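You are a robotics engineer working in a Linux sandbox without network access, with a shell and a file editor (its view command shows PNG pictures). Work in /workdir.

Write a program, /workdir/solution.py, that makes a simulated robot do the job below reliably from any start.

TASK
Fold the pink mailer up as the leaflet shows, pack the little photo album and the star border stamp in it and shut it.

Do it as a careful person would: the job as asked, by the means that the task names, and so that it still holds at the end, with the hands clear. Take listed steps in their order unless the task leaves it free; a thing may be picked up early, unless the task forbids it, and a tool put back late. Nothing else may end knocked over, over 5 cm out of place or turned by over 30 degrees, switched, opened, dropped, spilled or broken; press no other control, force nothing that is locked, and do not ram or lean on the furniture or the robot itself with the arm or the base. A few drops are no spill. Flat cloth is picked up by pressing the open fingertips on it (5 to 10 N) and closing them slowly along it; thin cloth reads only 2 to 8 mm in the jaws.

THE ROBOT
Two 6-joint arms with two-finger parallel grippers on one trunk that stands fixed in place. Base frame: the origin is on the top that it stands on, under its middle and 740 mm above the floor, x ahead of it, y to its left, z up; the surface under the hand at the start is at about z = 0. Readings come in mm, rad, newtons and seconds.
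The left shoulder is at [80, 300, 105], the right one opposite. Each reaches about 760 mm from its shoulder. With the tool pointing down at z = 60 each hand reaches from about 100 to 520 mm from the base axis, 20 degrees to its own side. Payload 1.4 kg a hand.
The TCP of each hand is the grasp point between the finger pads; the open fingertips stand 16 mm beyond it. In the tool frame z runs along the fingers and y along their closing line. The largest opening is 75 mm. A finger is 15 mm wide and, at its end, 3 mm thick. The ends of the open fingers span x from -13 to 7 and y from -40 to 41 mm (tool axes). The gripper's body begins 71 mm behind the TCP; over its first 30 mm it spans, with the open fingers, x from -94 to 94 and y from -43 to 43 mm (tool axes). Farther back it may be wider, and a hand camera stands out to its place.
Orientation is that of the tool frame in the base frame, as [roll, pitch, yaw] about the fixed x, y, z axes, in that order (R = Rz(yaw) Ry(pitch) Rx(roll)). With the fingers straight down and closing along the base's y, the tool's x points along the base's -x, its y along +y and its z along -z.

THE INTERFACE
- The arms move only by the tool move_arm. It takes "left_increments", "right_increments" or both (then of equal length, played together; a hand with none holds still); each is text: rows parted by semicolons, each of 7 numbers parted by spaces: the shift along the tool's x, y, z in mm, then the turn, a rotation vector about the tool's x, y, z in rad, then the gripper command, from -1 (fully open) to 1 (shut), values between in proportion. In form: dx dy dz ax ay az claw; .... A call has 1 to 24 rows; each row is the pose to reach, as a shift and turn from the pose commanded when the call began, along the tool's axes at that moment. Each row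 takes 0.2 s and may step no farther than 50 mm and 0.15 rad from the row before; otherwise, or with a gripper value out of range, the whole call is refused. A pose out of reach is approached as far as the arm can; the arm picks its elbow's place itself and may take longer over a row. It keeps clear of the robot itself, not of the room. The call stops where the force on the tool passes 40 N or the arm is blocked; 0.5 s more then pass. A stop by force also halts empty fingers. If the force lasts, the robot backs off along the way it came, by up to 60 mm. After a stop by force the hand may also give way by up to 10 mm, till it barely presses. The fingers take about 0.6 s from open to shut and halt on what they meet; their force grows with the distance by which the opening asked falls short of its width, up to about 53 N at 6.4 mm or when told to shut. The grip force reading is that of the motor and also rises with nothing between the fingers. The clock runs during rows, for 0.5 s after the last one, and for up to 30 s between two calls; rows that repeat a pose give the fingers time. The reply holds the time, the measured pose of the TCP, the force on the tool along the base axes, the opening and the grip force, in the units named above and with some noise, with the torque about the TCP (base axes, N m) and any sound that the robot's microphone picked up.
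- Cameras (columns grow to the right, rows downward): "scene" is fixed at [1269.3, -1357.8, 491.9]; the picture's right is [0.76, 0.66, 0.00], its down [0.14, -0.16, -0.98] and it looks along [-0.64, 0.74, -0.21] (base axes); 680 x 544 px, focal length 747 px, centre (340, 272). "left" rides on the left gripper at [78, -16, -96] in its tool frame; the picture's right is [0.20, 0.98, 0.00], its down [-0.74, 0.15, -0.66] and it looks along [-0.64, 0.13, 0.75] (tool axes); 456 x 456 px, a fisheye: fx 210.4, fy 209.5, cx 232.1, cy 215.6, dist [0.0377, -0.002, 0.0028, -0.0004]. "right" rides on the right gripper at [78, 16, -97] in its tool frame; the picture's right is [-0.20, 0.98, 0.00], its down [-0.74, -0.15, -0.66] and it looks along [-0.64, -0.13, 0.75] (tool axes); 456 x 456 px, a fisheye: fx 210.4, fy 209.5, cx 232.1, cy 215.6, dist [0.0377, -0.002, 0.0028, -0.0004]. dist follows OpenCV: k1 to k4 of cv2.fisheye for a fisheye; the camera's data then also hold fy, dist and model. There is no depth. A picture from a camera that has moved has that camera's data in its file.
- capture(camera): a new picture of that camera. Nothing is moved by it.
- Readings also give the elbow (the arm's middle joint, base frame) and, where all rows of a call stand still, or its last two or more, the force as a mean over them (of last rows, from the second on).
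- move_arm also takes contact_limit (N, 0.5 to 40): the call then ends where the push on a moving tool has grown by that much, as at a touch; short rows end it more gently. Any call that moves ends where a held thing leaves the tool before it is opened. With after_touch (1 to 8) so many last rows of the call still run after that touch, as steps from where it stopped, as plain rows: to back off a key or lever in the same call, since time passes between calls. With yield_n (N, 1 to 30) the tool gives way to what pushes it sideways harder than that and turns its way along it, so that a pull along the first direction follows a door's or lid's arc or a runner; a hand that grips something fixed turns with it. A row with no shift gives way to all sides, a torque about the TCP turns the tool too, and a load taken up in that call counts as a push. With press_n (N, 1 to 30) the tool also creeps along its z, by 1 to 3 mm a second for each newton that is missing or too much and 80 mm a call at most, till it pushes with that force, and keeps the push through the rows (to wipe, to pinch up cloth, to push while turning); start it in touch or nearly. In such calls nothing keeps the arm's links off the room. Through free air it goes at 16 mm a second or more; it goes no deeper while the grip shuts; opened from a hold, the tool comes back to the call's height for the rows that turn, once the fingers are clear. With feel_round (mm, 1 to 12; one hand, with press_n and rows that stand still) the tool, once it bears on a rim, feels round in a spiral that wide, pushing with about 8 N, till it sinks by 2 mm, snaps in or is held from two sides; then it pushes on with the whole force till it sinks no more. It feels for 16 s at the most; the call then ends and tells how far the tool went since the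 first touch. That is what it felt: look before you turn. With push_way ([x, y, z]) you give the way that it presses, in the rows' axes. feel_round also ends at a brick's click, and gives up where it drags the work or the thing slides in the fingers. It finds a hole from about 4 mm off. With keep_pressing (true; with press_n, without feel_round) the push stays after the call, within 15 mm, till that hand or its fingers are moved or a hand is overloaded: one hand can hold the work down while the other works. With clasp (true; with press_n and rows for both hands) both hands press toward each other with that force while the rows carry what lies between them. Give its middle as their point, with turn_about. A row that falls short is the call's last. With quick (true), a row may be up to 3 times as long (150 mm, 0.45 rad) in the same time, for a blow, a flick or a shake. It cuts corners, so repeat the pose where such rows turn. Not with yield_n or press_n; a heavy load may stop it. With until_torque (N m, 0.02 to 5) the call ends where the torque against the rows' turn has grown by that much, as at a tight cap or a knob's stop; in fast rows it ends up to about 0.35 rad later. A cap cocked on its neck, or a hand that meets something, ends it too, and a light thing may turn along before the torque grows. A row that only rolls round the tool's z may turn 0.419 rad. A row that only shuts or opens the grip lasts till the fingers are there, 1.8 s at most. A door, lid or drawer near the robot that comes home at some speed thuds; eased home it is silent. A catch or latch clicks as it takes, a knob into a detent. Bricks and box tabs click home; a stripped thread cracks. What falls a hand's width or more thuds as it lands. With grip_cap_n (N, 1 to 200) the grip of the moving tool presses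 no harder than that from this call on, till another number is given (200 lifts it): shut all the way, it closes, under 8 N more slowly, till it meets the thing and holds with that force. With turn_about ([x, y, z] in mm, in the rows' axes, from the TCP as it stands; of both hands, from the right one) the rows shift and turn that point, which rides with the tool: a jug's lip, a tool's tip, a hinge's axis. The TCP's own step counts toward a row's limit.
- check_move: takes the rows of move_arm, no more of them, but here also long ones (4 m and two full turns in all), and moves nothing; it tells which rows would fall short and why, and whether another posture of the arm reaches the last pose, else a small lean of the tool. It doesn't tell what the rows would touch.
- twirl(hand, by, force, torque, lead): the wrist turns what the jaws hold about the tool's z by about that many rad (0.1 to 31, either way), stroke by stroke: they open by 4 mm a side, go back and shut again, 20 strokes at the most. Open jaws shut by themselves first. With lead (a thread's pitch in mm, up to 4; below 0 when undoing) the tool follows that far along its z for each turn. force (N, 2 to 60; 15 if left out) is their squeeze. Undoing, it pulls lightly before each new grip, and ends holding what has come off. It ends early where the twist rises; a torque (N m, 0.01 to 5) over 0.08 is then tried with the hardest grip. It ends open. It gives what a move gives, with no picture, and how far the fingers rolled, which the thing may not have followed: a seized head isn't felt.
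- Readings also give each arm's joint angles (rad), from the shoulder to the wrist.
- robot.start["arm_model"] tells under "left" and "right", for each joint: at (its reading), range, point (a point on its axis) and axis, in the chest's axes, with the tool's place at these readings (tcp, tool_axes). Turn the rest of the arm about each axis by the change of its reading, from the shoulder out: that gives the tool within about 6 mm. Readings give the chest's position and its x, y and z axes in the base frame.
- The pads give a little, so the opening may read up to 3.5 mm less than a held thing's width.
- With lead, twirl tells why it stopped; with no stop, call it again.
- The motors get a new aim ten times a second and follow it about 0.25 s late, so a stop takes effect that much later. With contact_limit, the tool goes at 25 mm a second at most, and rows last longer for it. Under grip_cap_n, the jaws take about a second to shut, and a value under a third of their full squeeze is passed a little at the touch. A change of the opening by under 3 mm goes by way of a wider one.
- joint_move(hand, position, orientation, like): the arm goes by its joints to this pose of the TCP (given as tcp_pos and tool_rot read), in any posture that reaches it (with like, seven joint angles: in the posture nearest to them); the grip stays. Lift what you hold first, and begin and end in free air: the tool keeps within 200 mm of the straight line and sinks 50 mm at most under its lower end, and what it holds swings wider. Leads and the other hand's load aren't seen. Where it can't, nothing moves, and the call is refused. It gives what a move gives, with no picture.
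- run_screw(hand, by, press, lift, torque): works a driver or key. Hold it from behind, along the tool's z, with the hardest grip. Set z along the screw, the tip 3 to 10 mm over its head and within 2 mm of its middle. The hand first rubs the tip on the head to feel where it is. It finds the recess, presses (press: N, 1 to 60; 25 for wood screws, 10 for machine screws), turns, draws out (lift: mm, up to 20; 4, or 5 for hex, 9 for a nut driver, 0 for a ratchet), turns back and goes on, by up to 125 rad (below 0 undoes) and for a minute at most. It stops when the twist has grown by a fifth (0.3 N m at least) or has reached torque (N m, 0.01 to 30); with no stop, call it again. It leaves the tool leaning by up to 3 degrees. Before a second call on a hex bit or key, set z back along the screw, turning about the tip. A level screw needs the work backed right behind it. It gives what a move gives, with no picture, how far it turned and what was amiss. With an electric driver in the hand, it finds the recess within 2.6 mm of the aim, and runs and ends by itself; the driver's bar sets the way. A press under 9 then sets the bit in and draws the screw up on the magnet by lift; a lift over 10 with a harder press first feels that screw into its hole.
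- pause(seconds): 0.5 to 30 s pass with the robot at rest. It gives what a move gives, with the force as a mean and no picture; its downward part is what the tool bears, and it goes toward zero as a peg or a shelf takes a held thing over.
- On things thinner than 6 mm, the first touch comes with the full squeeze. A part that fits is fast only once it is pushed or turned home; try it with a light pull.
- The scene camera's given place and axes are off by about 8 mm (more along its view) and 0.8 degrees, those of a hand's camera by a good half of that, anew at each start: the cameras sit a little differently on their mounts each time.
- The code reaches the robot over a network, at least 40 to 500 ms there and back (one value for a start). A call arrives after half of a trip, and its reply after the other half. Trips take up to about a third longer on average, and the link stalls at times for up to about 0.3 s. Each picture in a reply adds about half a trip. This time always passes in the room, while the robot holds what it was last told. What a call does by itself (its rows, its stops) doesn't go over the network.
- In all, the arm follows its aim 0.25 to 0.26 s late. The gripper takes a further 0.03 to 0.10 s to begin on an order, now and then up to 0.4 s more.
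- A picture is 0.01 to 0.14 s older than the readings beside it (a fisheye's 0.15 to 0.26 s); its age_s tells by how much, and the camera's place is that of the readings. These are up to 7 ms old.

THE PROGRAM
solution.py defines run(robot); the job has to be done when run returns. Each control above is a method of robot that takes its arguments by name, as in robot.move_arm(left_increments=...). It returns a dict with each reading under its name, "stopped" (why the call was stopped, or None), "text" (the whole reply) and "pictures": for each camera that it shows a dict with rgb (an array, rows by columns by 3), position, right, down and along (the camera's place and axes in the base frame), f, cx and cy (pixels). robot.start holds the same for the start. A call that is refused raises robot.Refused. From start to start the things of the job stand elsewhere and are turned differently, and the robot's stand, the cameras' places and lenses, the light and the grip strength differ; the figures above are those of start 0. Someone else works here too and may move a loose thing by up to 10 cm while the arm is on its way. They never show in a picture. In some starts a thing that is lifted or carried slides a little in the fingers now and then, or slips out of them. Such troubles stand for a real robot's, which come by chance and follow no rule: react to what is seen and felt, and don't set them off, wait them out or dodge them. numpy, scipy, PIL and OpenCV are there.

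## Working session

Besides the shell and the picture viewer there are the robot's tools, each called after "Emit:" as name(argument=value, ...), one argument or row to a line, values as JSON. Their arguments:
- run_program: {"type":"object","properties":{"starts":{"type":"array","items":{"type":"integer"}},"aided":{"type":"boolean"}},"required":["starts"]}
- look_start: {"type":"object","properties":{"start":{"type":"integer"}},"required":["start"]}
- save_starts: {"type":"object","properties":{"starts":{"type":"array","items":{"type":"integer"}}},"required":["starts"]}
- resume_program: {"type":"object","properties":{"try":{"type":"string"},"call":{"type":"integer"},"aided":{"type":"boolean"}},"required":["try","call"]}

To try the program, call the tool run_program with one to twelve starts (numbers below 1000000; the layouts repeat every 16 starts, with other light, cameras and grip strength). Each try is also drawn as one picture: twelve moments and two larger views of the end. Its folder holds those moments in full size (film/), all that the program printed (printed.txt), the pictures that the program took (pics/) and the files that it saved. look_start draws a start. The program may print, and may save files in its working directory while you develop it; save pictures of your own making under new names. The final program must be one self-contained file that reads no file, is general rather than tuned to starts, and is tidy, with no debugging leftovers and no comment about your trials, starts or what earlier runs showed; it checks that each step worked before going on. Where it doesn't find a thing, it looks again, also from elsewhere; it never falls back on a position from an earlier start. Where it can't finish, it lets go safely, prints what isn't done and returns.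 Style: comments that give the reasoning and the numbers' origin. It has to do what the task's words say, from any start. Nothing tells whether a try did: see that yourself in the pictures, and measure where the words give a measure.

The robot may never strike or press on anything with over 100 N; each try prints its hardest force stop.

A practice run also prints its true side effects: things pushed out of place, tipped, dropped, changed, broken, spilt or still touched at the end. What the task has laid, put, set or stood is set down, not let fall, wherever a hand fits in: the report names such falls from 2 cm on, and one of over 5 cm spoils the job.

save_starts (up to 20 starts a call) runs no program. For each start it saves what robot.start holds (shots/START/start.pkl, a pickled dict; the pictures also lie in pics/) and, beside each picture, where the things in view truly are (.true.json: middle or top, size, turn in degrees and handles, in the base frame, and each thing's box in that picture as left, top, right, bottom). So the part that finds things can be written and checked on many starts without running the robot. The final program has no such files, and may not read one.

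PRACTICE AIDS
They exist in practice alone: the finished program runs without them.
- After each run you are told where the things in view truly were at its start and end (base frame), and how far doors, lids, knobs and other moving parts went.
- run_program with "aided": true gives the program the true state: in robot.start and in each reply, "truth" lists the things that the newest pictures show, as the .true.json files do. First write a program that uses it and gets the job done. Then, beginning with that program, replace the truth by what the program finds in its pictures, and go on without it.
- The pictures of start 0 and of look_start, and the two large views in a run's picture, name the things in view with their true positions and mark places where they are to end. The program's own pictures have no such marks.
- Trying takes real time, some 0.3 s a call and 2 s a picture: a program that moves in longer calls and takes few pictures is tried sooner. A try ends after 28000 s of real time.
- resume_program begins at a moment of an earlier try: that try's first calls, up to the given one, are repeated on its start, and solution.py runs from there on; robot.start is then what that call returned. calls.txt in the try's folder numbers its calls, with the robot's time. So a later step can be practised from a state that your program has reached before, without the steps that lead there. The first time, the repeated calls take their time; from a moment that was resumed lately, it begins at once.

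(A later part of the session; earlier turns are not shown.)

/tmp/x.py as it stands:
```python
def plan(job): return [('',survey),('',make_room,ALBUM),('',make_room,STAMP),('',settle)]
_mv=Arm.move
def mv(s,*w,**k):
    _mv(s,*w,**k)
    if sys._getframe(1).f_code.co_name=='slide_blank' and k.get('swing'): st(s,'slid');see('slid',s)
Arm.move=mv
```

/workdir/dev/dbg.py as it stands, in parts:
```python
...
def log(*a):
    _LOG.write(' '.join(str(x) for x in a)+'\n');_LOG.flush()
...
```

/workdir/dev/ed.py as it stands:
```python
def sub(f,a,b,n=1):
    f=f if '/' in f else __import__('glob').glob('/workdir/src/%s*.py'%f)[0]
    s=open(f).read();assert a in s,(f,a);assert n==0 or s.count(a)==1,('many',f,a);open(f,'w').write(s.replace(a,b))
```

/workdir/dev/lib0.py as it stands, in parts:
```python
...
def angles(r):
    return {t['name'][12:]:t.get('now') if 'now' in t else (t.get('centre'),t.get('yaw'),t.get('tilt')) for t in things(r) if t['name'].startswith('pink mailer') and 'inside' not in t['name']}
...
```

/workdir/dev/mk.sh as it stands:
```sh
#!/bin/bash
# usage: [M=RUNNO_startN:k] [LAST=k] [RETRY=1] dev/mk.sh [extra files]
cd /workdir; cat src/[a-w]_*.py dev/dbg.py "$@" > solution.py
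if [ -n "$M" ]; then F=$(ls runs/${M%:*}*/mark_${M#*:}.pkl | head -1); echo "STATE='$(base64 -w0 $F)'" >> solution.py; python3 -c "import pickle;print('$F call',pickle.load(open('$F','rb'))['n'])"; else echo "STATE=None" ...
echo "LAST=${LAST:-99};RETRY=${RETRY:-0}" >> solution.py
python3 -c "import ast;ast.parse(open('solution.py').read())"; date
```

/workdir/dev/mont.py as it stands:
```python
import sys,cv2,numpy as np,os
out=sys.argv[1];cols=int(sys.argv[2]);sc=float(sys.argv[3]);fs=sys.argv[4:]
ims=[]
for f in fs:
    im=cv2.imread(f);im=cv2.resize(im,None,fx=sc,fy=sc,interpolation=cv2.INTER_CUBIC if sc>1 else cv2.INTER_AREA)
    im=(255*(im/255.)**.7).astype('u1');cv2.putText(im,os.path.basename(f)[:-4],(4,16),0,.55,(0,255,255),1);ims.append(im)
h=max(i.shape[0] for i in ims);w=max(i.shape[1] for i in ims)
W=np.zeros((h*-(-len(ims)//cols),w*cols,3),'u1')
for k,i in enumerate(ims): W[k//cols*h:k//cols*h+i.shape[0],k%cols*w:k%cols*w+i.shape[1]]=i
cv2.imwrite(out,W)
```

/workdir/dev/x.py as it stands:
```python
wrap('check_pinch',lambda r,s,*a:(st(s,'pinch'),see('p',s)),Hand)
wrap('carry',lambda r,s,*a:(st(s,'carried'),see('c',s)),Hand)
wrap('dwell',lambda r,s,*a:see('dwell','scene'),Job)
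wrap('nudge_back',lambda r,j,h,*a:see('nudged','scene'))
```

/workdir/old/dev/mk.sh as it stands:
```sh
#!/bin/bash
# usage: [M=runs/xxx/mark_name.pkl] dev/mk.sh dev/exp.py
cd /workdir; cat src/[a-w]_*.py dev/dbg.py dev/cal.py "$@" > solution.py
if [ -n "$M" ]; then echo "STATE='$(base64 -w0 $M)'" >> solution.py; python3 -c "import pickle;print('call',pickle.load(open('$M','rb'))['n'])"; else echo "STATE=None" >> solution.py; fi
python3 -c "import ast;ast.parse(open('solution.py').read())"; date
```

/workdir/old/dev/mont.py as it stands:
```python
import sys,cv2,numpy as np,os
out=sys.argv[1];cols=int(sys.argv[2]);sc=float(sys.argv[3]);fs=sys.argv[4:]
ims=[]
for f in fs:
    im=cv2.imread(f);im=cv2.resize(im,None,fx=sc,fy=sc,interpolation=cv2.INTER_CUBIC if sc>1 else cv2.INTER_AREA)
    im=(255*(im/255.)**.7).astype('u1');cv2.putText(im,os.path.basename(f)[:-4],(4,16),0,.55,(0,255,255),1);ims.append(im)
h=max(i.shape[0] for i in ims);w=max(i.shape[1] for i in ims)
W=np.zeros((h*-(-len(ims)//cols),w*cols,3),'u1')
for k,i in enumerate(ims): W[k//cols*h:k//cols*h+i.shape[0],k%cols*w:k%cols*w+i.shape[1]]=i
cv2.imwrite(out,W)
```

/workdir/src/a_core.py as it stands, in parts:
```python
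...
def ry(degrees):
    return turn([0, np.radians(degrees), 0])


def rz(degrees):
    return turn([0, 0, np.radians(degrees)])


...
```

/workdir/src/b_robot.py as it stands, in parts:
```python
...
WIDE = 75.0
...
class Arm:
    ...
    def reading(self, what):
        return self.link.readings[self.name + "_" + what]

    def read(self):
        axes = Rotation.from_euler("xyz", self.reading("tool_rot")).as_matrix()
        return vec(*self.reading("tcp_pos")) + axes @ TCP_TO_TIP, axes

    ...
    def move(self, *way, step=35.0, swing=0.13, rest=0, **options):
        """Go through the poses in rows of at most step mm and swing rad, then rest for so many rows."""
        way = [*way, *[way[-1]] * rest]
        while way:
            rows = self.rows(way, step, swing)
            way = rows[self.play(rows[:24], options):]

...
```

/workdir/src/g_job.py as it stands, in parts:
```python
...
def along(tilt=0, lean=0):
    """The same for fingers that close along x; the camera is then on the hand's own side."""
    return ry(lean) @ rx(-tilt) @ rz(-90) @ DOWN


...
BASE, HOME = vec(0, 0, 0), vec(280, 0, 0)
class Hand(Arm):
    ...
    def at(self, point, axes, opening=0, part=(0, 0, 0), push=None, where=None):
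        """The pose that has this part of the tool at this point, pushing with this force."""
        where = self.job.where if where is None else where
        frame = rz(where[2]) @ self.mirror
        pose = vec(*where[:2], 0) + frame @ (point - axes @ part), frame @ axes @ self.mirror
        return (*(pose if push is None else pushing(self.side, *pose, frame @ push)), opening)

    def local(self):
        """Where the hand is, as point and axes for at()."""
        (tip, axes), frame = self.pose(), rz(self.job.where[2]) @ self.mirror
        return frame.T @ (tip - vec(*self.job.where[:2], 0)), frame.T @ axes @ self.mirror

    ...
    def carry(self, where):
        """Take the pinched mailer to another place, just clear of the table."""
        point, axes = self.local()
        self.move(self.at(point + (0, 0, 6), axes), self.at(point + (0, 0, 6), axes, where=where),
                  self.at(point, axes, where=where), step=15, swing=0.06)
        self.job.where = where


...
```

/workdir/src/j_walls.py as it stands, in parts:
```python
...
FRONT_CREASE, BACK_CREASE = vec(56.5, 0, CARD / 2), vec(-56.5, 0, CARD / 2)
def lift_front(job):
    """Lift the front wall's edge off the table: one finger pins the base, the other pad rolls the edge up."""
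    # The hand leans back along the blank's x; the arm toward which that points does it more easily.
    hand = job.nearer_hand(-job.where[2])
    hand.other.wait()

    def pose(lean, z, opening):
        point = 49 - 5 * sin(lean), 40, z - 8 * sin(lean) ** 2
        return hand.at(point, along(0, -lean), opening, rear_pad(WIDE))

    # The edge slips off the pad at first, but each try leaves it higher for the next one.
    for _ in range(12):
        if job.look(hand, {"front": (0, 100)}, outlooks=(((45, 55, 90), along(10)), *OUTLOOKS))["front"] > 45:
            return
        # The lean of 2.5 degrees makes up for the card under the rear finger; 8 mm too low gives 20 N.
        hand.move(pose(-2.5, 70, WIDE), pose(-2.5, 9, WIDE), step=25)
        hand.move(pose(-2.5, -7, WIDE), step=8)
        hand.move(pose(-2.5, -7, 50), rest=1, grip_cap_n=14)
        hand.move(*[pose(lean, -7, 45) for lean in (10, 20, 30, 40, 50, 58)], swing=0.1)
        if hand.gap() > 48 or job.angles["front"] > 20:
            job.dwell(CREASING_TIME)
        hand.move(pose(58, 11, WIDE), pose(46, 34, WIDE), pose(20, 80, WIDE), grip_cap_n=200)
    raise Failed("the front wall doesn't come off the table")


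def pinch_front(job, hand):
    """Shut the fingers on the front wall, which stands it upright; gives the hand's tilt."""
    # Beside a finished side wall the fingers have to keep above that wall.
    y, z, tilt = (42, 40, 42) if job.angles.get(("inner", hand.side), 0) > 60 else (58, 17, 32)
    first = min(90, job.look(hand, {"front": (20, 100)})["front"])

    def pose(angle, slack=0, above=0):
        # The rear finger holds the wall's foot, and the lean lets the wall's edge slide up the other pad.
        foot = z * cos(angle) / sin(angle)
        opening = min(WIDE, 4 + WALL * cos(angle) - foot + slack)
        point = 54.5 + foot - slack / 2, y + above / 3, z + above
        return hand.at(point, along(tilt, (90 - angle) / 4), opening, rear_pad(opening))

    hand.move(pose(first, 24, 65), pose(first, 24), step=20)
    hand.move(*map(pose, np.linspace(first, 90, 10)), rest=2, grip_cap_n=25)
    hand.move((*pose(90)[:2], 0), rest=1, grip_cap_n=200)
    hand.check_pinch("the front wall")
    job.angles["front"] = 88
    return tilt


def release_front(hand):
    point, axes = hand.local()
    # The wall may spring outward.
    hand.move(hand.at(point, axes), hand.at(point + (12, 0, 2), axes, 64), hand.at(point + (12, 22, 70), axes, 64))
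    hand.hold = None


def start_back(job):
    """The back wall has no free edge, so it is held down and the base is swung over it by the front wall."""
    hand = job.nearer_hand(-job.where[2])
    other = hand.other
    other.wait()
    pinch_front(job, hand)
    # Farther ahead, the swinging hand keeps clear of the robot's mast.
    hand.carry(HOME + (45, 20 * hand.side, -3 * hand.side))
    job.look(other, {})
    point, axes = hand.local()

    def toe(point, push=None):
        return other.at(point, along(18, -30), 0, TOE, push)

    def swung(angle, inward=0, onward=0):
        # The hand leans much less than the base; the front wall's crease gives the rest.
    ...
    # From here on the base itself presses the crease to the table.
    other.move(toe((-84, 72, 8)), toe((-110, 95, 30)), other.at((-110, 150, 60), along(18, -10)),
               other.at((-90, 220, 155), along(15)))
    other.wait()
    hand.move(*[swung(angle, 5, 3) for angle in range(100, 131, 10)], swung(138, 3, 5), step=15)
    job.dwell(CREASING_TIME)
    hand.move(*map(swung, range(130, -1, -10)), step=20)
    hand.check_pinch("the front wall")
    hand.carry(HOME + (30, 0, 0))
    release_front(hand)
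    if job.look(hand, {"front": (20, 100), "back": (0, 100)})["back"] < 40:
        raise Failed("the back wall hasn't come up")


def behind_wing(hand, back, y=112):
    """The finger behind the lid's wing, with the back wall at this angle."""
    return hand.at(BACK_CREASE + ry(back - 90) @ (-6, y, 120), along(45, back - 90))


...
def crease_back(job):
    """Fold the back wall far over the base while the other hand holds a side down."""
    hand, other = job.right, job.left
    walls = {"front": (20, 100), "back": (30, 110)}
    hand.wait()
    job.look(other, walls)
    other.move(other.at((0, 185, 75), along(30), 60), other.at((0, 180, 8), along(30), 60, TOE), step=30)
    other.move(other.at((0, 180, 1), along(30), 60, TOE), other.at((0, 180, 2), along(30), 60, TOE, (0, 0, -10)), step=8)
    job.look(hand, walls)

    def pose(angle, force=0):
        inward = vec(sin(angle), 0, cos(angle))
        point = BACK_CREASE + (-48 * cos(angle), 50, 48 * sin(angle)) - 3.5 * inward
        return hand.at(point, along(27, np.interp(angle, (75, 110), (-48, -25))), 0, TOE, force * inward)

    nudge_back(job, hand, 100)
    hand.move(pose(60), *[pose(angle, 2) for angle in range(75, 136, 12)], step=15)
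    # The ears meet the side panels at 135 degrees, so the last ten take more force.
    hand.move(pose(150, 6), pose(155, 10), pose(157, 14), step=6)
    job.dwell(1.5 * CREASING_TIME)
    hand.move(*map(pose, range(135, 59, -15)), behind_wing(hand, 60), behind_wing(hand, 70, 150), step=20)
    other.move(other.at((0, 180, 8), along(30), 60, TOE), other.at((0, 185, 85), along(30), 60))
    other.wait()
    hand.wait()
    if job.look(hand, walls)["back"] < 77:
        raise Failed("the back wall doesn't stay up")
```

Emit:
run_program(
  starts=[0,5,10,9],
  aided=true,
)

```text
start 0: the program ran to its end; ended at 420 s after 197 calls; force stops 0; side effects: none; picture: runs/049_start0/film.png
truly, at the start (base frame, mm): pink mailer middle [248.0, -33.0, 2.0], turned 71.0 degrees; little photo album middle [157.0, -425.0, 10.0], turned -87.0 degrees; pink mailer inside top [244.0, -32.0, 3.0], turned 71.0 degrees; star border stamp middle [177.0, 250.0, 11.0], turned 84.0 degrees; pink mailer right inner wall middle [310.0, 146.0, 2.0], turned to 0.0 degrees (shut 90.0, open 0.0); pink mailer right wall top middle [298.0, 113.0, 2.0], turned to 0.0 degrees (shut 90.0, open 0.0); pink mailer right outer wall middle [287.0, 80.0, 2.0], turned to -0.0 degrees (shut 90.0, open 0.0); pink mailer right front ear middle [366.0, 42.0, 2.0], turned to -0.0 degrees (shut 90.0, open 0.0); pink mailer right back ear middle [202.0, 99.0, 2.0], turned to 0.0 degrees (shut 90.0, open 0.0); pink mailer right lid wing middle [115.0, 119.0, 2.0], turned to 0.0 degrees (shut 90.0, open 0.0); pink mailer left inner wall middle [186.0, -212.0, 2.0], turned to 0.0 degrees (shut 90.0, open 0.0); folded cream baby top middle [-149.0, -787.0, 34.0], turned 91.0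 degrees; folded blue baby top middle [-154.0, -788.0, 14.0], turned 89.0 degrees; pink mailer front wall middle [331.0, -62.0, 2.0], turned to 0.0 degrees (shut 90.0, open 0.0); cream keepsake tray middle [-152.0, -790.0, 13.0], turned 90.0 degrees; pink mailer left wall top middle [197.0, -179.0, 2.0], turned to 0.0 degrees (shut 90.0, open 0.0)
truly, at the end (base frame, mm): pink mailer middle [300.0, 4.0, 22.0], turned 91.0 degrees; little photo album middle [157.0, -425.0, 10.0], turned -87.0 degrees; pink mailer inside top [296.0, 4.0, 22.0], turned 91.0 degrees; star border stamp middle [250.0, 291.0, 11.0], turned 180.0 degrees; pink mailer right front ear middle [365.0, 115.0, 69.0], turned to 0.0 degrees (shut 90.0, open 0.0); pink mailer front wall middle [367.0, 5.0, 70.0], turned to 41.9 degrees (shut 90.0, open 0.0); pink mailer right outer wall middle [298.0, 124.0, 22.0], turned to 0.6 degrees (shut 90.0, open 0.0); pink mailer right wall top middle [297.0, 158.0, 23.0], turned to -0.1 degrees (shut 90.0, open 0.0); pink mailer left inner wall middle [304.0, -185.0, 22.0], turned to 0.0 degrees (shut 90.0, open 0.0); pink mailer right inner wall middle [296.0, 193.0, 23.0], turned to -0.0 degrees (shut 90.0, open 0.0); pink mailer left wall top middle [304.0, -151.0, 22.0], turned to -0.0 degrees (shut 90.0, open 0.0); pink mailer left front ear middle [369.0, -105.0, 70.0], turned to 1.3 degrees (shut 90.0, open 0.0); pink mailer right back ear middle [215.0, 112.0, 3.0], turned to 0.0 degrees (shut 90.0, open 0.0); pink mailer left outer wall middle [303.0, -116.0, 22.0], turned to 0.0 degrees (shut 90.0, open 0.0); pink mailer back wall middle [216.0, 2.0, 3.0], turned to 22.3 degrees (shut 90.0, open 0.0); pink mailer left back ear middle [220.0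, -108.0, 3.0], turned to 0.1 degrees (shut 90.0, open 0.0)
truly, parts that move: pink mailer right inner wall turns from 90 (shut) to 0 (open) degrees: 0 at the start, 0 to 0 on the way, -0 at the end; pink mailer right wall top turns from 90 (shut) to 0 (open) degrees: 0 at the start, -0.1 to 0 on the way, -0.1 at the end; pink mailer right outer wall turns from 90 (shut) to 0 (open) degrees: -0 at the start, -1.9 to 0.7 on the way, 0.6 at the end; pink mailer right front ear turns from 90 (shut) to 0 (open) degrees: -0 at the start, -0 to -0 on the way, 0 at the end; pink mailer right back ear turns from 90 (shut) to 0 (open) degrees: 0 at the start, -0.4 to 0.3 on the way, 0 at the end; pink mailer right lid wing turns from 90 (shut) to 0 (open) degrees: 0 at the start, 0 to 0.3 on the way, 0.3 at the end; pink mailer left inner wall turns from 90 (shut) to 0 (open) degrees: 0 at the start, 0 to 0 on the way, 0 at the end; pink mailer front wall turns from 90 (shut) to 0 (open) degrees: 0 at the start, -5.8 to 100.2 on the way, 41.9 at the end

start 5: the program ran to its end; ended at 326 s after 184 calls; force stops 0; side effects: swap box right inner is still touched; picture: runs/049_start5/film.png
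truly, at the start (base frame, mm): pink mailer middle [170.0, 29.0, 2.0], turned 101.0 degrees; little photo album middle [253.0, -409.0, 10.0], turned 131.0 degrees; pink mailer inside top [167.0, 28.0, 3.0], turned 101.0 degrees; star border stamp middle [274.0, 353.0, 11.0], turned -29.0 degrees; pink mailer right front ear middle [235.0, 153.0, 2.0], turned to -0.0 degrees (shut 90.0, open 0.0); pink mailer right inner wall middle [135.0, 215.0, 2.0], turned to 0.0 degrees (shut 90.0, open 0.0); pink mailer right wall top middle [141.0, 181.0, 2.0], turned to 0.0 degrees (shut 90.0, open 0.0); pink mailer front wall middle [257.0, 45.0, 2.0], turned to 0.0 degrees (shut 90.0, open 0.0); pink mailer right outer wall middle [148.0, 147.0, 2.0], turned to -0.0 degrees (shut 90.0, open 0.0); pink mailer left inner wall middle [206.0, -157.0, 2.0], turned to 0.0 degrees (shut 90.0, open 0.0); pink mailer left wall top middle [200.0, -123.0, 2.0], turned to 0.0 degrees (shut 90.0, open 0.0); pink mailer right back ear middle [65.0, 121.0, 2.0], turned to 0.0 degrees (shut 90.0, open 0.0); pink mailer left front ear middle [276.0, -63.0, 2.0], turned to -0.0 degrees (shut 90.0, open 0.0); pink mailer left outer wall middle [193.0, -89.0, 2.0], turned to -0.0 degrees (shut 90.0, open 0.0); pink mailer left back ear middle [106.0, -95.0, 2.0], turned to 0.0 degrees (shut 90.0, open 0.0); pink mailer back wall middle [84.0, 12.0, 2.0], turned to -0.0 degrees (shut 90.0, open 0.0)
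truly, at the end (base frame, mm): pink mailer middle [313.0, -4.0, 2.0], turned 88.0 degrees; little photo album middle [253.0, -409.0, 10.0], turned 131.0 degrees; pink mailer inside top [309.0, -4.0, 3.0], turned 88.0 degrees; star border stamp middle [274.0, 353.0, 11.0], turned -29.0 degrees; pink mailer right inner wall middle [318.0, 185.0, 2.0], turned to 0.1 degrees (shut 90.0, open 0.0); pink mailer right wall top middle [317.0, 151.0, 2.0], turned to -0.0 degrees (shut 90.0, open 0.0); pink mailer right outer wall middle [316.0, 116.0, 2.0], turned to -0.0 degrees (shut 90.0, open 0.0); pink mailer left lid wing middle [211.0, -101.0, 112.0], turned to 0.1 degrees (shut 90.0, open 0.0); pink mailer right back ear middle [249.0, 108.0, 30.0], turned to 0.0 degrees (shut 90.0, open 0.0); pink mailer right front ear middle [395.0, 103.0, 21.0], turned to 1.3 degrees (shut 90.0, open 0.0); pink mailer left back ear middle [242.0, -112.0, 30.0], turned to 0.2 degrees (shut 90.0, open 0.0); pink mailer right lid wing middle [217.0, 99.0, 112.0], turned to 0.3 degrees (shut 90.0, open 0.0); pink mailer lid middle [214.0, -1.0, 112.0], turned to 0.3 degrees (shut 90.0, open 0.0); pink mailer left wall top middle [308.0, -159.0, 2.0], turned to -0.1 degrees (shut 90.0, open 0.0); pink mailer left inner wall middle [307.0, -193.0, 2.0], turned to -0.0 degrees (shut 90.0, open 0.0); pink mailer left outer wall middle [309.0, -124.0, 2.0], turned to 0.3 degrees (shut 90.0, open 0.0)
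truly, parts that move: pink mailer right front ear turns from 90 (shut) to 0 (open) degrees: -0 at the start, -0 to 1.5 on the way, 1.3 at the end; pink mailer right inner wall turns from 90 (shut) to 0 (open) degrees: 0 at the start, 0 to 0.1 on the way, 0.1 at the end; pink mailer right wall top turns from 90 (shut) to 0 (open) degrees: 0 at the start, -0.1 to 0 on the way, -0 at the end; pink mailer front wall turns from 90 (shut) to 0 (open) degrees: 0 at the start, -5.3 to 97.3 on the way, 39.9 at the end; pink mailer right outer wall turns from 90 (shut) to 0 (open) degrees: -0 at the start, -0 to 1.5 on the way, -0 at the end; pink mailer left inner wall turns from 90 (shut) to 0 (open) degrees: 0 at the start, -0.1 to 0 on the way, -0 at the end; pink mailer left wall top turns from 90 (shut) to 0 (open) degrees: 0 at the start, -0.1 to 0 on the way, -0.1 at the end; pink mailer right back ear turns from 90 (shut) to 0 (open) degrees: 0 at the start, 0 to 0.4 on the way, 0 at the end

start 10: the program ran to its end; ended at 380 s after 203 calls; force stops 1, the hardest at 40 N; side effects: swap box is still touched; picture: runs/049_start10/film.png
truly, at the start (base frame, mm): pink mailer middle [304.0, -202.0, 2.0], turned 99.0 degrees; little photo album middle [218.0, -629.0, 10.0], turned -162.0 degrees; pink mailer inside top [300.0, -203.0, 3.0], turned 99.0 degrees; star border stamp middle [324.0, 240.0, 11.0], turned 154.0 degrees; pink mailer left front ear middle [406.0, -298.0, 2.0], turned to -0.0 degrees (shut 90.0, open 0.0); pink mailer left outer wall middle [322.0, -321.0, 2.0], turned to -0.0 degrees (shut 90.0, open 0.0); pink mailer left wall top middle [327.0, -355.0, 2.0], turned to 0.0 degrees (shut 90.0, open 0.0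); pink mailer front wall middle [390.0, -189.0, 2.0], turned to 0.0 degrees (shut 90.0, open 0.0); pink mailer left inner wall middle [332.0, -389.0, 2.0], turned to 0.0 degrees (shut 90.0, open 0.0); pink mailer left back ear middle [234.0, -324.0, 2.0], turned to 0.0 degrees (shut 90.0, open 0.0); pink mailer back wall middle [217.0, -215.0, 2.0], turned to -0.0 degrees (shut 90.0, open 0.0); pink mailer right front ear middle [373.0, -80.0, 2.0], turned to -0.0 degrees (shut 90.0, open 0.0); pink mailer right outer wall middle [286.0, -83.0, 2.0], turned to -0.0 degrees (shut 90.0, open 0.0); pink mailer left lid wing middle [146.0, -327.0, 2.0], turned to 0.0 degrees (shut 90.0, open 0.0); pink mailer right back ear middle [202.0, -106.0, 2.0], turned to 0.0 degrees (shut 90.0, open 0.0); pink mailer right wall top middle [281.0, -49.0, 2.0], turned to 0.0 degrees (shut 90.0, open 0.0)
truly, at the end (base frame, mm): pink mailer middle [252.0, -19.0, 2.0], turned 108.0 degrees; little photo album middle [218.0, -629.0, 10.0], turned -162.0 degrees; pink mailer inside top [248.0, -20.0, 3.0], turned 108.0 degrees; star border stamp middle [244.0, 290.0, 11.0], turned -180.0 degrees; pink mailer front wall middle [332.0, 8.0, 16.0], turned to 27.5 degrees (shut 90.0, open 0.0); pink mailer left front ear middle [365.0, -97.0, 15.0], turned to 0.0 degrees (shut 90.0, open 0.0); pink mailer left outer wall middle [290.0, -133.0, 2.0], turned to 0.1 degrees (shut 90.0, open 0.0); pink mailer left wall top middle [301.0, -166.0, 2.0], turned to -0.0 degrees (shut 90.0, open 0.0); pink mailer right front ear middle [296.0, 112.0, 16.0], turned to 0.2 degrees (shut 90.0, open 0.0); pink mailer left inner wall middle [311.0, -198.0, 2.0], turned to 0.0 degrees (shut 90.0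, open 0.0); pink mailer back wall middle [168.0, -47.0, 2.0], turned to -0.0 degrees (shut 90.0, open 0.0); pink mailer left back ear middle [204.0, -151.0, 2.0], turned to 0.4 degrees (shut 90.0, open 0.0); pink mailer right outer wall middle [214.0, 95.0, 2.0], turned to 0.1 degrees (shut 90.0, open 0.0); pink mailer right inner wall middle [192.0, 161.0, 2.0], turned to -0.0 degrees (shut 90.0, open 0.0); pink mailer right wall top middle [203.0, 128.0, 2.0], turned to -0.1 degrees (shut 90.0, open 0.0); pink mailer right back ear middle [135.0, 58.0, 2.0], turned to 0.2 degrees (shut 90.0, open 0.0)
truly, parts that move: pink mailer left front ear turns from 90 (shut) to 0 (open) degrees: -0 at the start, -0 to -0 on the way, 0 at the end; pink mailer left outer wall turns from 90 (shut) to 0 (open) degrees: -0 at the start, -0 to 0.2 on the way, 0.1 at the end; pink mailer left wall top turns from 90 (shut) to 0 (open) degrees: 0 at the start, 0 to 0 on the way, -0 at the end; pink mailer front wall turns from 90 (shut) to 0 (open) degrees: 0 at the start, 0 to 28.5 on the way, 27.5 at the end; pink mailer left inner wall turns from 90 (shut) to 0 (open) degrees: 0 at the start, 0 to 0 on the way, 0 at the end; pink mailer left back ear turns from 90 (shut) to 0 (open) degrees: 0 at the start, 0 to 0.4 on the way, 0.4 at the end; pink mailer back wall turns from 90 (shut) to 0 (open) degrees: -0 at the start, -0.1 to -0 on the way, -0 at the end; pink mailer right front ear turns from 90 (shut) to 0 (open) degrees: -0 at the start, -0 to 0.2 on the way, 0.2 at the end

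start 9: the program ran to its end; ended at 400 s after 230 calls; force stops 0; side effects: none; picture: runs/049_start9/film.png
truly, at the start (base frame, mm): pink mailer middle [245.0, 202.0, 2.0], turned 128.0 degrees; little photo album middle [215.0, -214.0, 10.0], turned -5.0 degrees; pink mailer inside top [242.0, 199.0, 3.0], turned 128.0 degrees; star border stamp middle [284.0, 495.0, 11.0], turned -146.0 degrees; pink mailer right inner wall middle [129.0, 352.0, 2.0], turned to 0.0 degrees (shut 90.0, open 0.0); pink mailer right wall top middle [150.0, 325.0, 2.0], turned to 0.0 degrees (shut 90.0, open 0.0); pink mailer right front ear middle [246.0, 342.0, 2.0], turned to -0.0 degrees (shut 90.0, open 0.0); pink mailer right outer wall middle [172.0, 297.0, 2.0], turned to -0.0 degrees (shut 90.0, open 0.0); pink mailer right back ear middle [109.0, 236.0, 2.0], turned to 0.0 degrees (shut 90.0, open 0.0); pink mailer front wall middle [314.0, 255.0, 2.0], turned to 0.0 degrees (shut 90.0, open 0.0); pink mailer left inner wall middle [360.0, 52.0, 2.0], turned to 0.0 degrees (shut 90.0, open 0.0); pink mailer left wall top middle [339.0, 79.0, 2.0], turned to 0.0 degrees (shut 90.0, open 0.0); pink mailer right lid wing middle [45.0, 175.0, 2.0], turned to 0.0 degrees (shut 90.0, open 0.0); pink mailer left lid wing middle [167.0, 16.0, 2.0], turned to 0.0 degrees (shut 90.0, open 0.0); pink mailer left back ear middle [243.0, 62.0, 2.0], turned to 0.0 degrees (shut 90.0, open 0.0); pink mailer back wall middle [175.0, 148.0, 2.0], turned to -0.0 degrees (shut 90.0, open 0.0)
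truly, at the end (base frame, mm): pink mailer middle [296.0, -5.0, 21.0], turned 88.0 degrees; little photo album middle [244.0, -298.0, 10.0], turned -1.0 degrees; pink mailer inside top [292.0, -5.0, 21.0], turned 88.0 degrees; star border stamp middle [284.0, 495.0, 11.0], turned -146.0 degrees; pink mailer front wall middle [364.0, -7.0, 68.0], turned to 43.2 degrees (shut 90.0, open 0.0); pink mailer right inner wall middle [301.0, 184.0, 21.0], turned to -0.0 degrees (shut 90.0, open 0.0); pink mailer left front ear middle [360.0, -117.0, 67.0], turned to 0.4 degrees (shut 90.0, open 0.0); pink mailer right wall top middle [300.0, 150.0, 21.0], turned to -0.1 degrees (shut 90.0, open 0.0); pink mailer right front ear middle [366.0, 103.0, 67.0], turned to 1.4 degrees (shut 90.0, open 0.0); pink mailer right outer wall middle [300.0, 115.0, 21.0], turned to 0.1 degrees (shut 90.0, open 0.0); pink mailer left outer wall middle [293.0, -125.0, 21.0], turned to 0.6 degrees (shut 90.0, open 0.0); pink mailer left wall top middle [292.0, -160.0, 22.0], turned to 0.0 degrees (shut 90.0, open 0.0); pink mailer right back ear middle [216.0, 107.0, 3.0], turned to 0.0 degrees (shut 90.0, open 0.0); pink mailer left inner wall middle [291.0, -194.0, 22.0], turned to -0.0 degrees (shut 90.0, open 0.0); pink mailer back wall middle [212.0, -3.0, 3.0], turned to 21.1 degrees (shut 90.0, open 0.0); pink mailer left back ear middle [210.0, -113.0, 3.0], turned to 0.3 degrees (shut 90.0, open 0.0)
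truly, parts that move: pink mailer right inner wall turns from 90 (shut) to 0 (open) degrees: 0 at the start, 0 to 0 on the way, -0 at the end; pink mailer right wall top turns from 90 (shut) to 0 (open) degrees: 0 at the start, -0.1 to 0 on the way, -0.1 at the end; pink mailer right front ear turns from 90 (shut) to 0 (open) degrees: -0 at the start, -0 to 1.4 on the way, 1.4 at the end; pink mailer right outer wall turns from 90 (shut) to 0 (open) degrees: -0 at the start, -0.4 to 2.4 on the way, 0.1 at the end; pink mailer right back ear turns from 90 (shut) to 0 (open) degrees: 0 at the start, 0 to 0.6 on the way, 0 at the end; pink mailer front wall turns from 90 (shut) to 0 (open) degrees: 0 at the start, -5.4 to 97.9 on the way, 43.2 at the end; pink mailer left inner wall turns from 90 (shut) to 0 (open) degrees: 0 at the start, 0 to 0 on the way, -0 at the end; pink mailer left wall top turns from 90 (shut) to 0 (open) degrees: 0 at the start, 0 to 0 on the way, 0 at the end
```

```bash
cd /workdir && cat > dev/l.sh <<'E'
#!/bin/bash
# usage: dev/l.sh [first step] [grep pattern] [width]
cd /workdir; n=${N:-$(ls runs | tail -1 | cut -c1-3)}; for d in runs/${n}_*${S}; do echo "#### $d"; awk -v k=${1:-0} '/^== /{on=$2>=k} on||/FAIL/' $d/log.txt | grep -E "${2:-.}" | sed 's/  */ /g; s/\[ /[/g; s/; the commanded pose.*//; s/\. / /g; s/\.\]/]/g' | cut -c1-${3:-170}; grep -v "^$" $d/printed.txt | tail -4 | cut -c1-200; done
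E
dev/l.sh 4
```

```text
#### runs/049_start0
== 4 lift_front call 140 t=272
[143] fit l [250.4 -14.7 -18.3] s 0.60 n 327 F=0 | d [1.4 1.3 -0.2] F=0
[150] fit l [251.8 -13.4 -17.4] s 0.58 n 325 F=7 | d [1.8 1.6 -0.2] F=7
[156] dwell [253 -14 -17] F=73
[159] fit l [250.8 -11.9 -17.2] s 0.56 n 320 F=40 | d [1.8 1 -0.1] F=41
[165] dwell [254 -12 -19] F=100
[168] fit l [251.1 -9.5 -18.6] s 0.51 n 316 F=58 | d [1.2 1.4 -0.4] F=58
== 5 start_back call 168 t=355
[170] fit l [250.7 -9.3 -18.6] s 0.71 n 343 F=57 | d [0.8 1.7 -0.4] F=58
 [173] pinch l [54.8 56.4 17.9] err [-1.7 -1.6 0.9] F [-1.8 1.9 0.2] gap 2.0
[174] p [249 -10 -19] F=90
 [175] carried l [50.8 57.1 19 ] err [-4 0.6 1 ] F [0.9 0.7 0.9] gap 2.0
[176] c [318 18 -4] F=88
[178] fit r [319.3 15.3 -3.8] s 0.79 n 343 F=89 | d [1.3 -1.7 -0.6] F=88
 [181] pinch l [-67.8 64.9 130.1] err [23 -9.4 11.4] F [2.9 -1 7.9] gap 2.0
[182] p [262 23 -3] tilt 92 B=92 F=14
[187] dwell [221 24 -4] tilt 139 B=137 F=-6
 [188] pinch l [60.3 61.8 22.5] err [4.9 -1.1 3.8] F [0.8 -1.1 2.3] gap 2.0
[189] p [324 16 -3] tilt 3 B=12 F=87
 [190] carried l [59.7 62.9 23.5] err [-0.5 1.1 1.1] F [1.5 1 2.1] gap 2.0
[191] c [315 5 1] tilt 3 B=12 F=87
[194] fit l [304.9 4.2 1 ] s 0.49 n 351 B=-0 F=29 | d [4.9 1.2 0.1] B=22 F=42
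FAIL Failed("the back wall hasn't come up") [('start_back', 1132)]
[197] end [300 4 1] tilt 21 B=22 F=42
#### runs/049_start10
== 4 lift_front call 164 t=286
[167] fit r [258.1 -16.6 19.3] s 0.58 n 325 F=0 | d [2 -1.5 0.1] F=0
[174] fit r [260.2 -17.8 19 ] s 0.60 n 324 F=-0 | d [2.1 -1.6 0.8] F=0
[181] fit r [262.5 -17.5 18.8] s 0.61 n 322 F=0 | d [1.4 -1.3 0.6] F=0
[188] fit r [263.4 -19.2 18.5] s 0.61 n 312 F=3 | d [2.3 -2.1 0.3] F=2
 [192] stopped in row 13 (right hand): the held thing left the tool
[197] fit r [258.5 -21.5 18 ] s 0.56 n 307 F=26 | d [2.4 -2.4 0.8] F=27
 [200] stopped in row 1 (right hand): the force on the tool passed its limit at 40 N (the readings are from after the stop)
FAIL Failed('the right arm was stopped: stopped in row 1 (right hand): the force on the tool passed its limit at 40 N (the readings are from after the stop)
[203] end [251 -19 18] F=28
#### runs/049_start5
== 4 lift_front call 118 t=186
[120] fit r [226.9 8.3 10.4] s 0.63 n 298 F=-0 | d [2.7 -0.9 -0.1] F=0
[127] fit r [228.3 7.5 9.2] s 0.65 n 292 F=10 | d [2.1 -0.7 -0.3] F=9
[133] dwell [248 4 9] F=66
[136] fit r [225 5.5 9 ] s 0.60 n 288 F=33 | d [1.8 -0.7 -0.4] F=36
 [140] stopped in row 13 (right hand): the held thing left the tool
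[143] dwell [248 3 10] F=97
[147] fit r [222.1 4.4 9.6] s 0.57 n 288 F=55 | d [1 0.1 0.1] F=55
== 5 start_back call 147 t=259
[149] fit r [222.9 4 9.6] s 0.70 n 342 F=54 | d [1.7 -0.2 0.1] F=55
 [152] pinch r [55.5 56.5 17.5] err [-0.6 -1.7 0.7] F [2.4 -0.1 2.2] gap 2.1
[153] p [241 3 10] F=91
 [154] carried r [52.1 57.1 18.4] err [-3.1 0.4 1.2] F [-1.4 0.4 1.7] gap 2.1
[155] c [339 -22 3] tilt 2 F=88
[157] fit l [321.3 -16.5 3.3] s 0.82 n 347 F=89 | d [3.2 2.3 -0.1] F=88
 [160] pinch r [-70.7 62.3 128.9] err [20.4 -10.5 10.9] F [3.2 -2.1 7.4] gap 2.1
[161] p [280 -26 2] tilt 94 B=94 F=12
[166] dwell [240 -26 3] tilt 139 B=137 F=-5
 [167] pinch r [53.8 60 20.5] err [-1.1 -1.2 2.3] F [0 0 2] gap 2.1
[168] p [338 -20 2] tilt 3 B=67 F=87
 [169] carried r [51.1 61 20.3] err [-2.4 0.7 0 ] F [1.7 1.3 1.8] gap 2.1
[170] c [325 -6 -1] tilt 2 B=67 F=87
[173] fit r [294.7 -2.2 -1.4] s 0.87 n 311 B=70 F=39 | d [2.6 -1.4 0.1] B=69 F=40
== 6 crease_back call 173 t=311
[176] fit l [294.7 0.8 -1.3] s 0.85 n 337 B=69 F=40 | d [2.5 1.6 0.2] B=69 F=40
[180] fit r [294.1 -1.8 -1.3] s 0.83 n 327 B=70 F=40 | d [1.9 -1 0.2] B=69 F=40
 [181] right hand out of reach, approached as far as the arm can: row 10 (row 10: the arm would meet the robot's body; short by 17.0 mm and 0.0 rad)
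FAIL Failed('the right arm was stopped: out of reach') [('crease_back', 1162), ('g', 1484), ('nudge_back', 1143)]
[184] end [313 -4 -2] B=69 F=40
#### runs/049_start9
== 4 lift_front call 164 t=265
[167] fit r [250.3 14.8 26.9] s 0.56 n 286 F=1 | d [2.2 -0.9 -0.1] F=0
[174] fit r [254.1 15.1 26.3] s 0.55 n 287 F=1 | d [2 -0.6 0.3] F=0
 [178] stopped in row 13 (right hand): the held thing left the tool
[183] fit r [251.9 13.3 26.4] s 0.51 n 288 F=26 | d [1.9 -0.3 0.3] F=26
 [187] stopped in row 12 (right hand): the held thing left the tool
 [188] stopped in row 3 (right hand): the held thing left the tool
[191] dwell [252 14 27] F=98
[195] fit r [252.5 13.7 26.8] s 0.49 n 282 F=56 | d [1.5 -0.9 0.7] F=56
== 5 start_back call 195 t=336
[197] fit r [252.5 13.3 26.8] s 0.65 n 350 F=56 | d [1.4 -1.4 0.8] F=56
 [200] pinch r [56 57.1 17.2] err [-0.6 -0.9 0.1] F [0.2 0.7 1 ] gap 2.0
[201] p [249 14 26] F=90
 [202] carried r [51.3 57.9 17.8] err [-4.7 0.9 0.5] F [1.1 -0.1 1.2] gap 2.0
[203] c [316 -19 2] F=89
[205] fit l [320.2 -14.5 2.8] s 0.72 n 345 F=89 | d [1.1 1.8 0.8] F=89
 [208] pinch r [-67.5 65.7 130.2] err [22.2 -9.4 12.8] F [3.8 -0.6 7.1] gap 2.0
[209] p [259 -23 1] tilt 92 B=92 F=14
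[214] dwell [219 -20 3] tilt 139 B=137 F=-5
 [215] pinch r [58.9 62.6 19 ] err [2.9 -0.8 1.6] F [-1 0.5 1.8] gap 2.0
[216] p [320 -18 2] B=10 F=89
 [217] carried r [58.8 63.7 20 ] err [-0.2 1.1 0.9] F [3.4 -0.1 2.1] gap 2.0
[218] c [311 -6 -1] B=10 F=88
[221] fit r [307.8 33.4 -2 ] s -0.23 n 328 B=35 F=33 | d [8.8 35.8 -0 ] B=21 F=43
[223] fit r [322.5 25.1 4.9] s -0.15 n 156 B=97 F=85 | d [23.5 27.4 6.9] B=21 F=43
[225] fit r [309 34 -2.1] s -0.15 n 311 B=101 F=29 | d [9.9 36.3 -0.2] B=21 F=43
[227] fit r [322.3 25.2 5 ] s -0.13 n 305 B=0 F=85 | d [23.3 27.5 6.9] B=21 F=43
FAIL Failed("the mailer doesn't look as it should") [('start_back', 1131), ('look', 817)]
[230] end [296 -5 -2] tilt 20 B=21 F=43
```

```bash
cd /workdir && python3 dev/mont.py m.png 3 0.9 runs/049_start0/v194l.png runs/049_start9/v221r.png runs/049_start5/v173r.png
```

```text
(no output)
```

View /workdir/m.png

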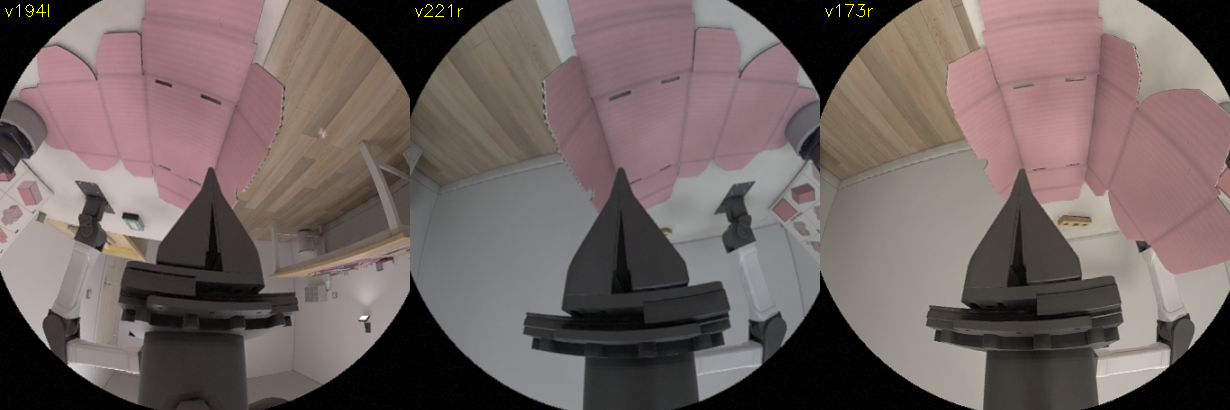

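```bash
cd /workdir && python3 - <<'E'
exec(open('dev/ed.py').read())
sub('j','''    # Farther ahead, the swinging hand keeps clear of the robot's mast.
    hand.carry(HOME + (45, 20 * hand.side, -3 * hand.side))''','''    # The flap has to be out from under the foot of the robot's mast, or it can't rise.
    hand.carry(HOME + (85, 20 * hand.side, -3 * hand.side))''')
sub('j','''    hand.carry(HOME + (30, 0, 0))
''','''    hand.carry(HOME + (42, 0, 0))
    # The swing has unfolded the front crease, so that is creased anew.
    hand.move(hand.at(FRONT_CREASE + ry(-20) @ (point - FRONT_CREASE), ry(-20) @ axes), rest=12)
    hand.move(hand.at(point, axes))
''')
sub('j','''hand.at(point + (12, 0, 2), axes, 64), hand.at(point + (12, 22, 70), axes, 64))''','''hand.at(point + (16, 0, 2), axes, 64), hand.at(point + (16, 22, 70), axes, 64))''')
sub('j','''        hand.move(pose(-2.5, -7, WIDE), step=8)
        hand.move(pose(-2.5, -7, 50), rest=1, grip_cap_n=14)
        hand.move(*[pose(lean, -7, 45) for''','''        hand.move(pose(-2.5, -2, WIDE), step=6)
        low = -2 - (22 - np.clip(hand.reading("contact_force")[2], 5, 28)) / 2.5
        hand.move(pose(-2.5, low, WIDE), pose(-2.5, low, WIDE), pose(-2.5, low, 50), rest=1, grip_cap_n=14)
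        hand.move(*[pose(lean, low, 45) for''')
sub('j','''for the card under the rear finger; 8 mm too low gives 20 N.''','''for the card under the rear finger.
        # The hand is to press with 22 N, and each mm that it aims too low gives 2.5 N.''')
sub('j','along(45, back - 90))','along(45, max(-26, back - 90)))')
sub('j','other.at((0, 18','other.at((-20, 18',0)
sub('j','''    job.angles["front"] = 88
''','''    job.angles["front"] = 89
    job.where = job.where + rz(job.where[2]) @ (hand.local()[0][0] - FRONT_CREASE[0], 0, 0)
''')
E
python3 dev/dry.py -190 9 start_back crease_back;LAST=9 dev/mk.sh dev/x.py
```

```text
== blank -190.0 9.0
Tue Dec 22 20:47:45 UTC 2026Traceback (most recent call last):
  File "/workdir/dev/dry.py", line 52, in <module>
    for STEP in plan(J): STEP[1](J,*STEP[2:])
                         ~~~~~~~^^^^^^^^^^^^^
  File "<string>", line 36, in lift_front
Failed: the front wall doesn't come off the table
```

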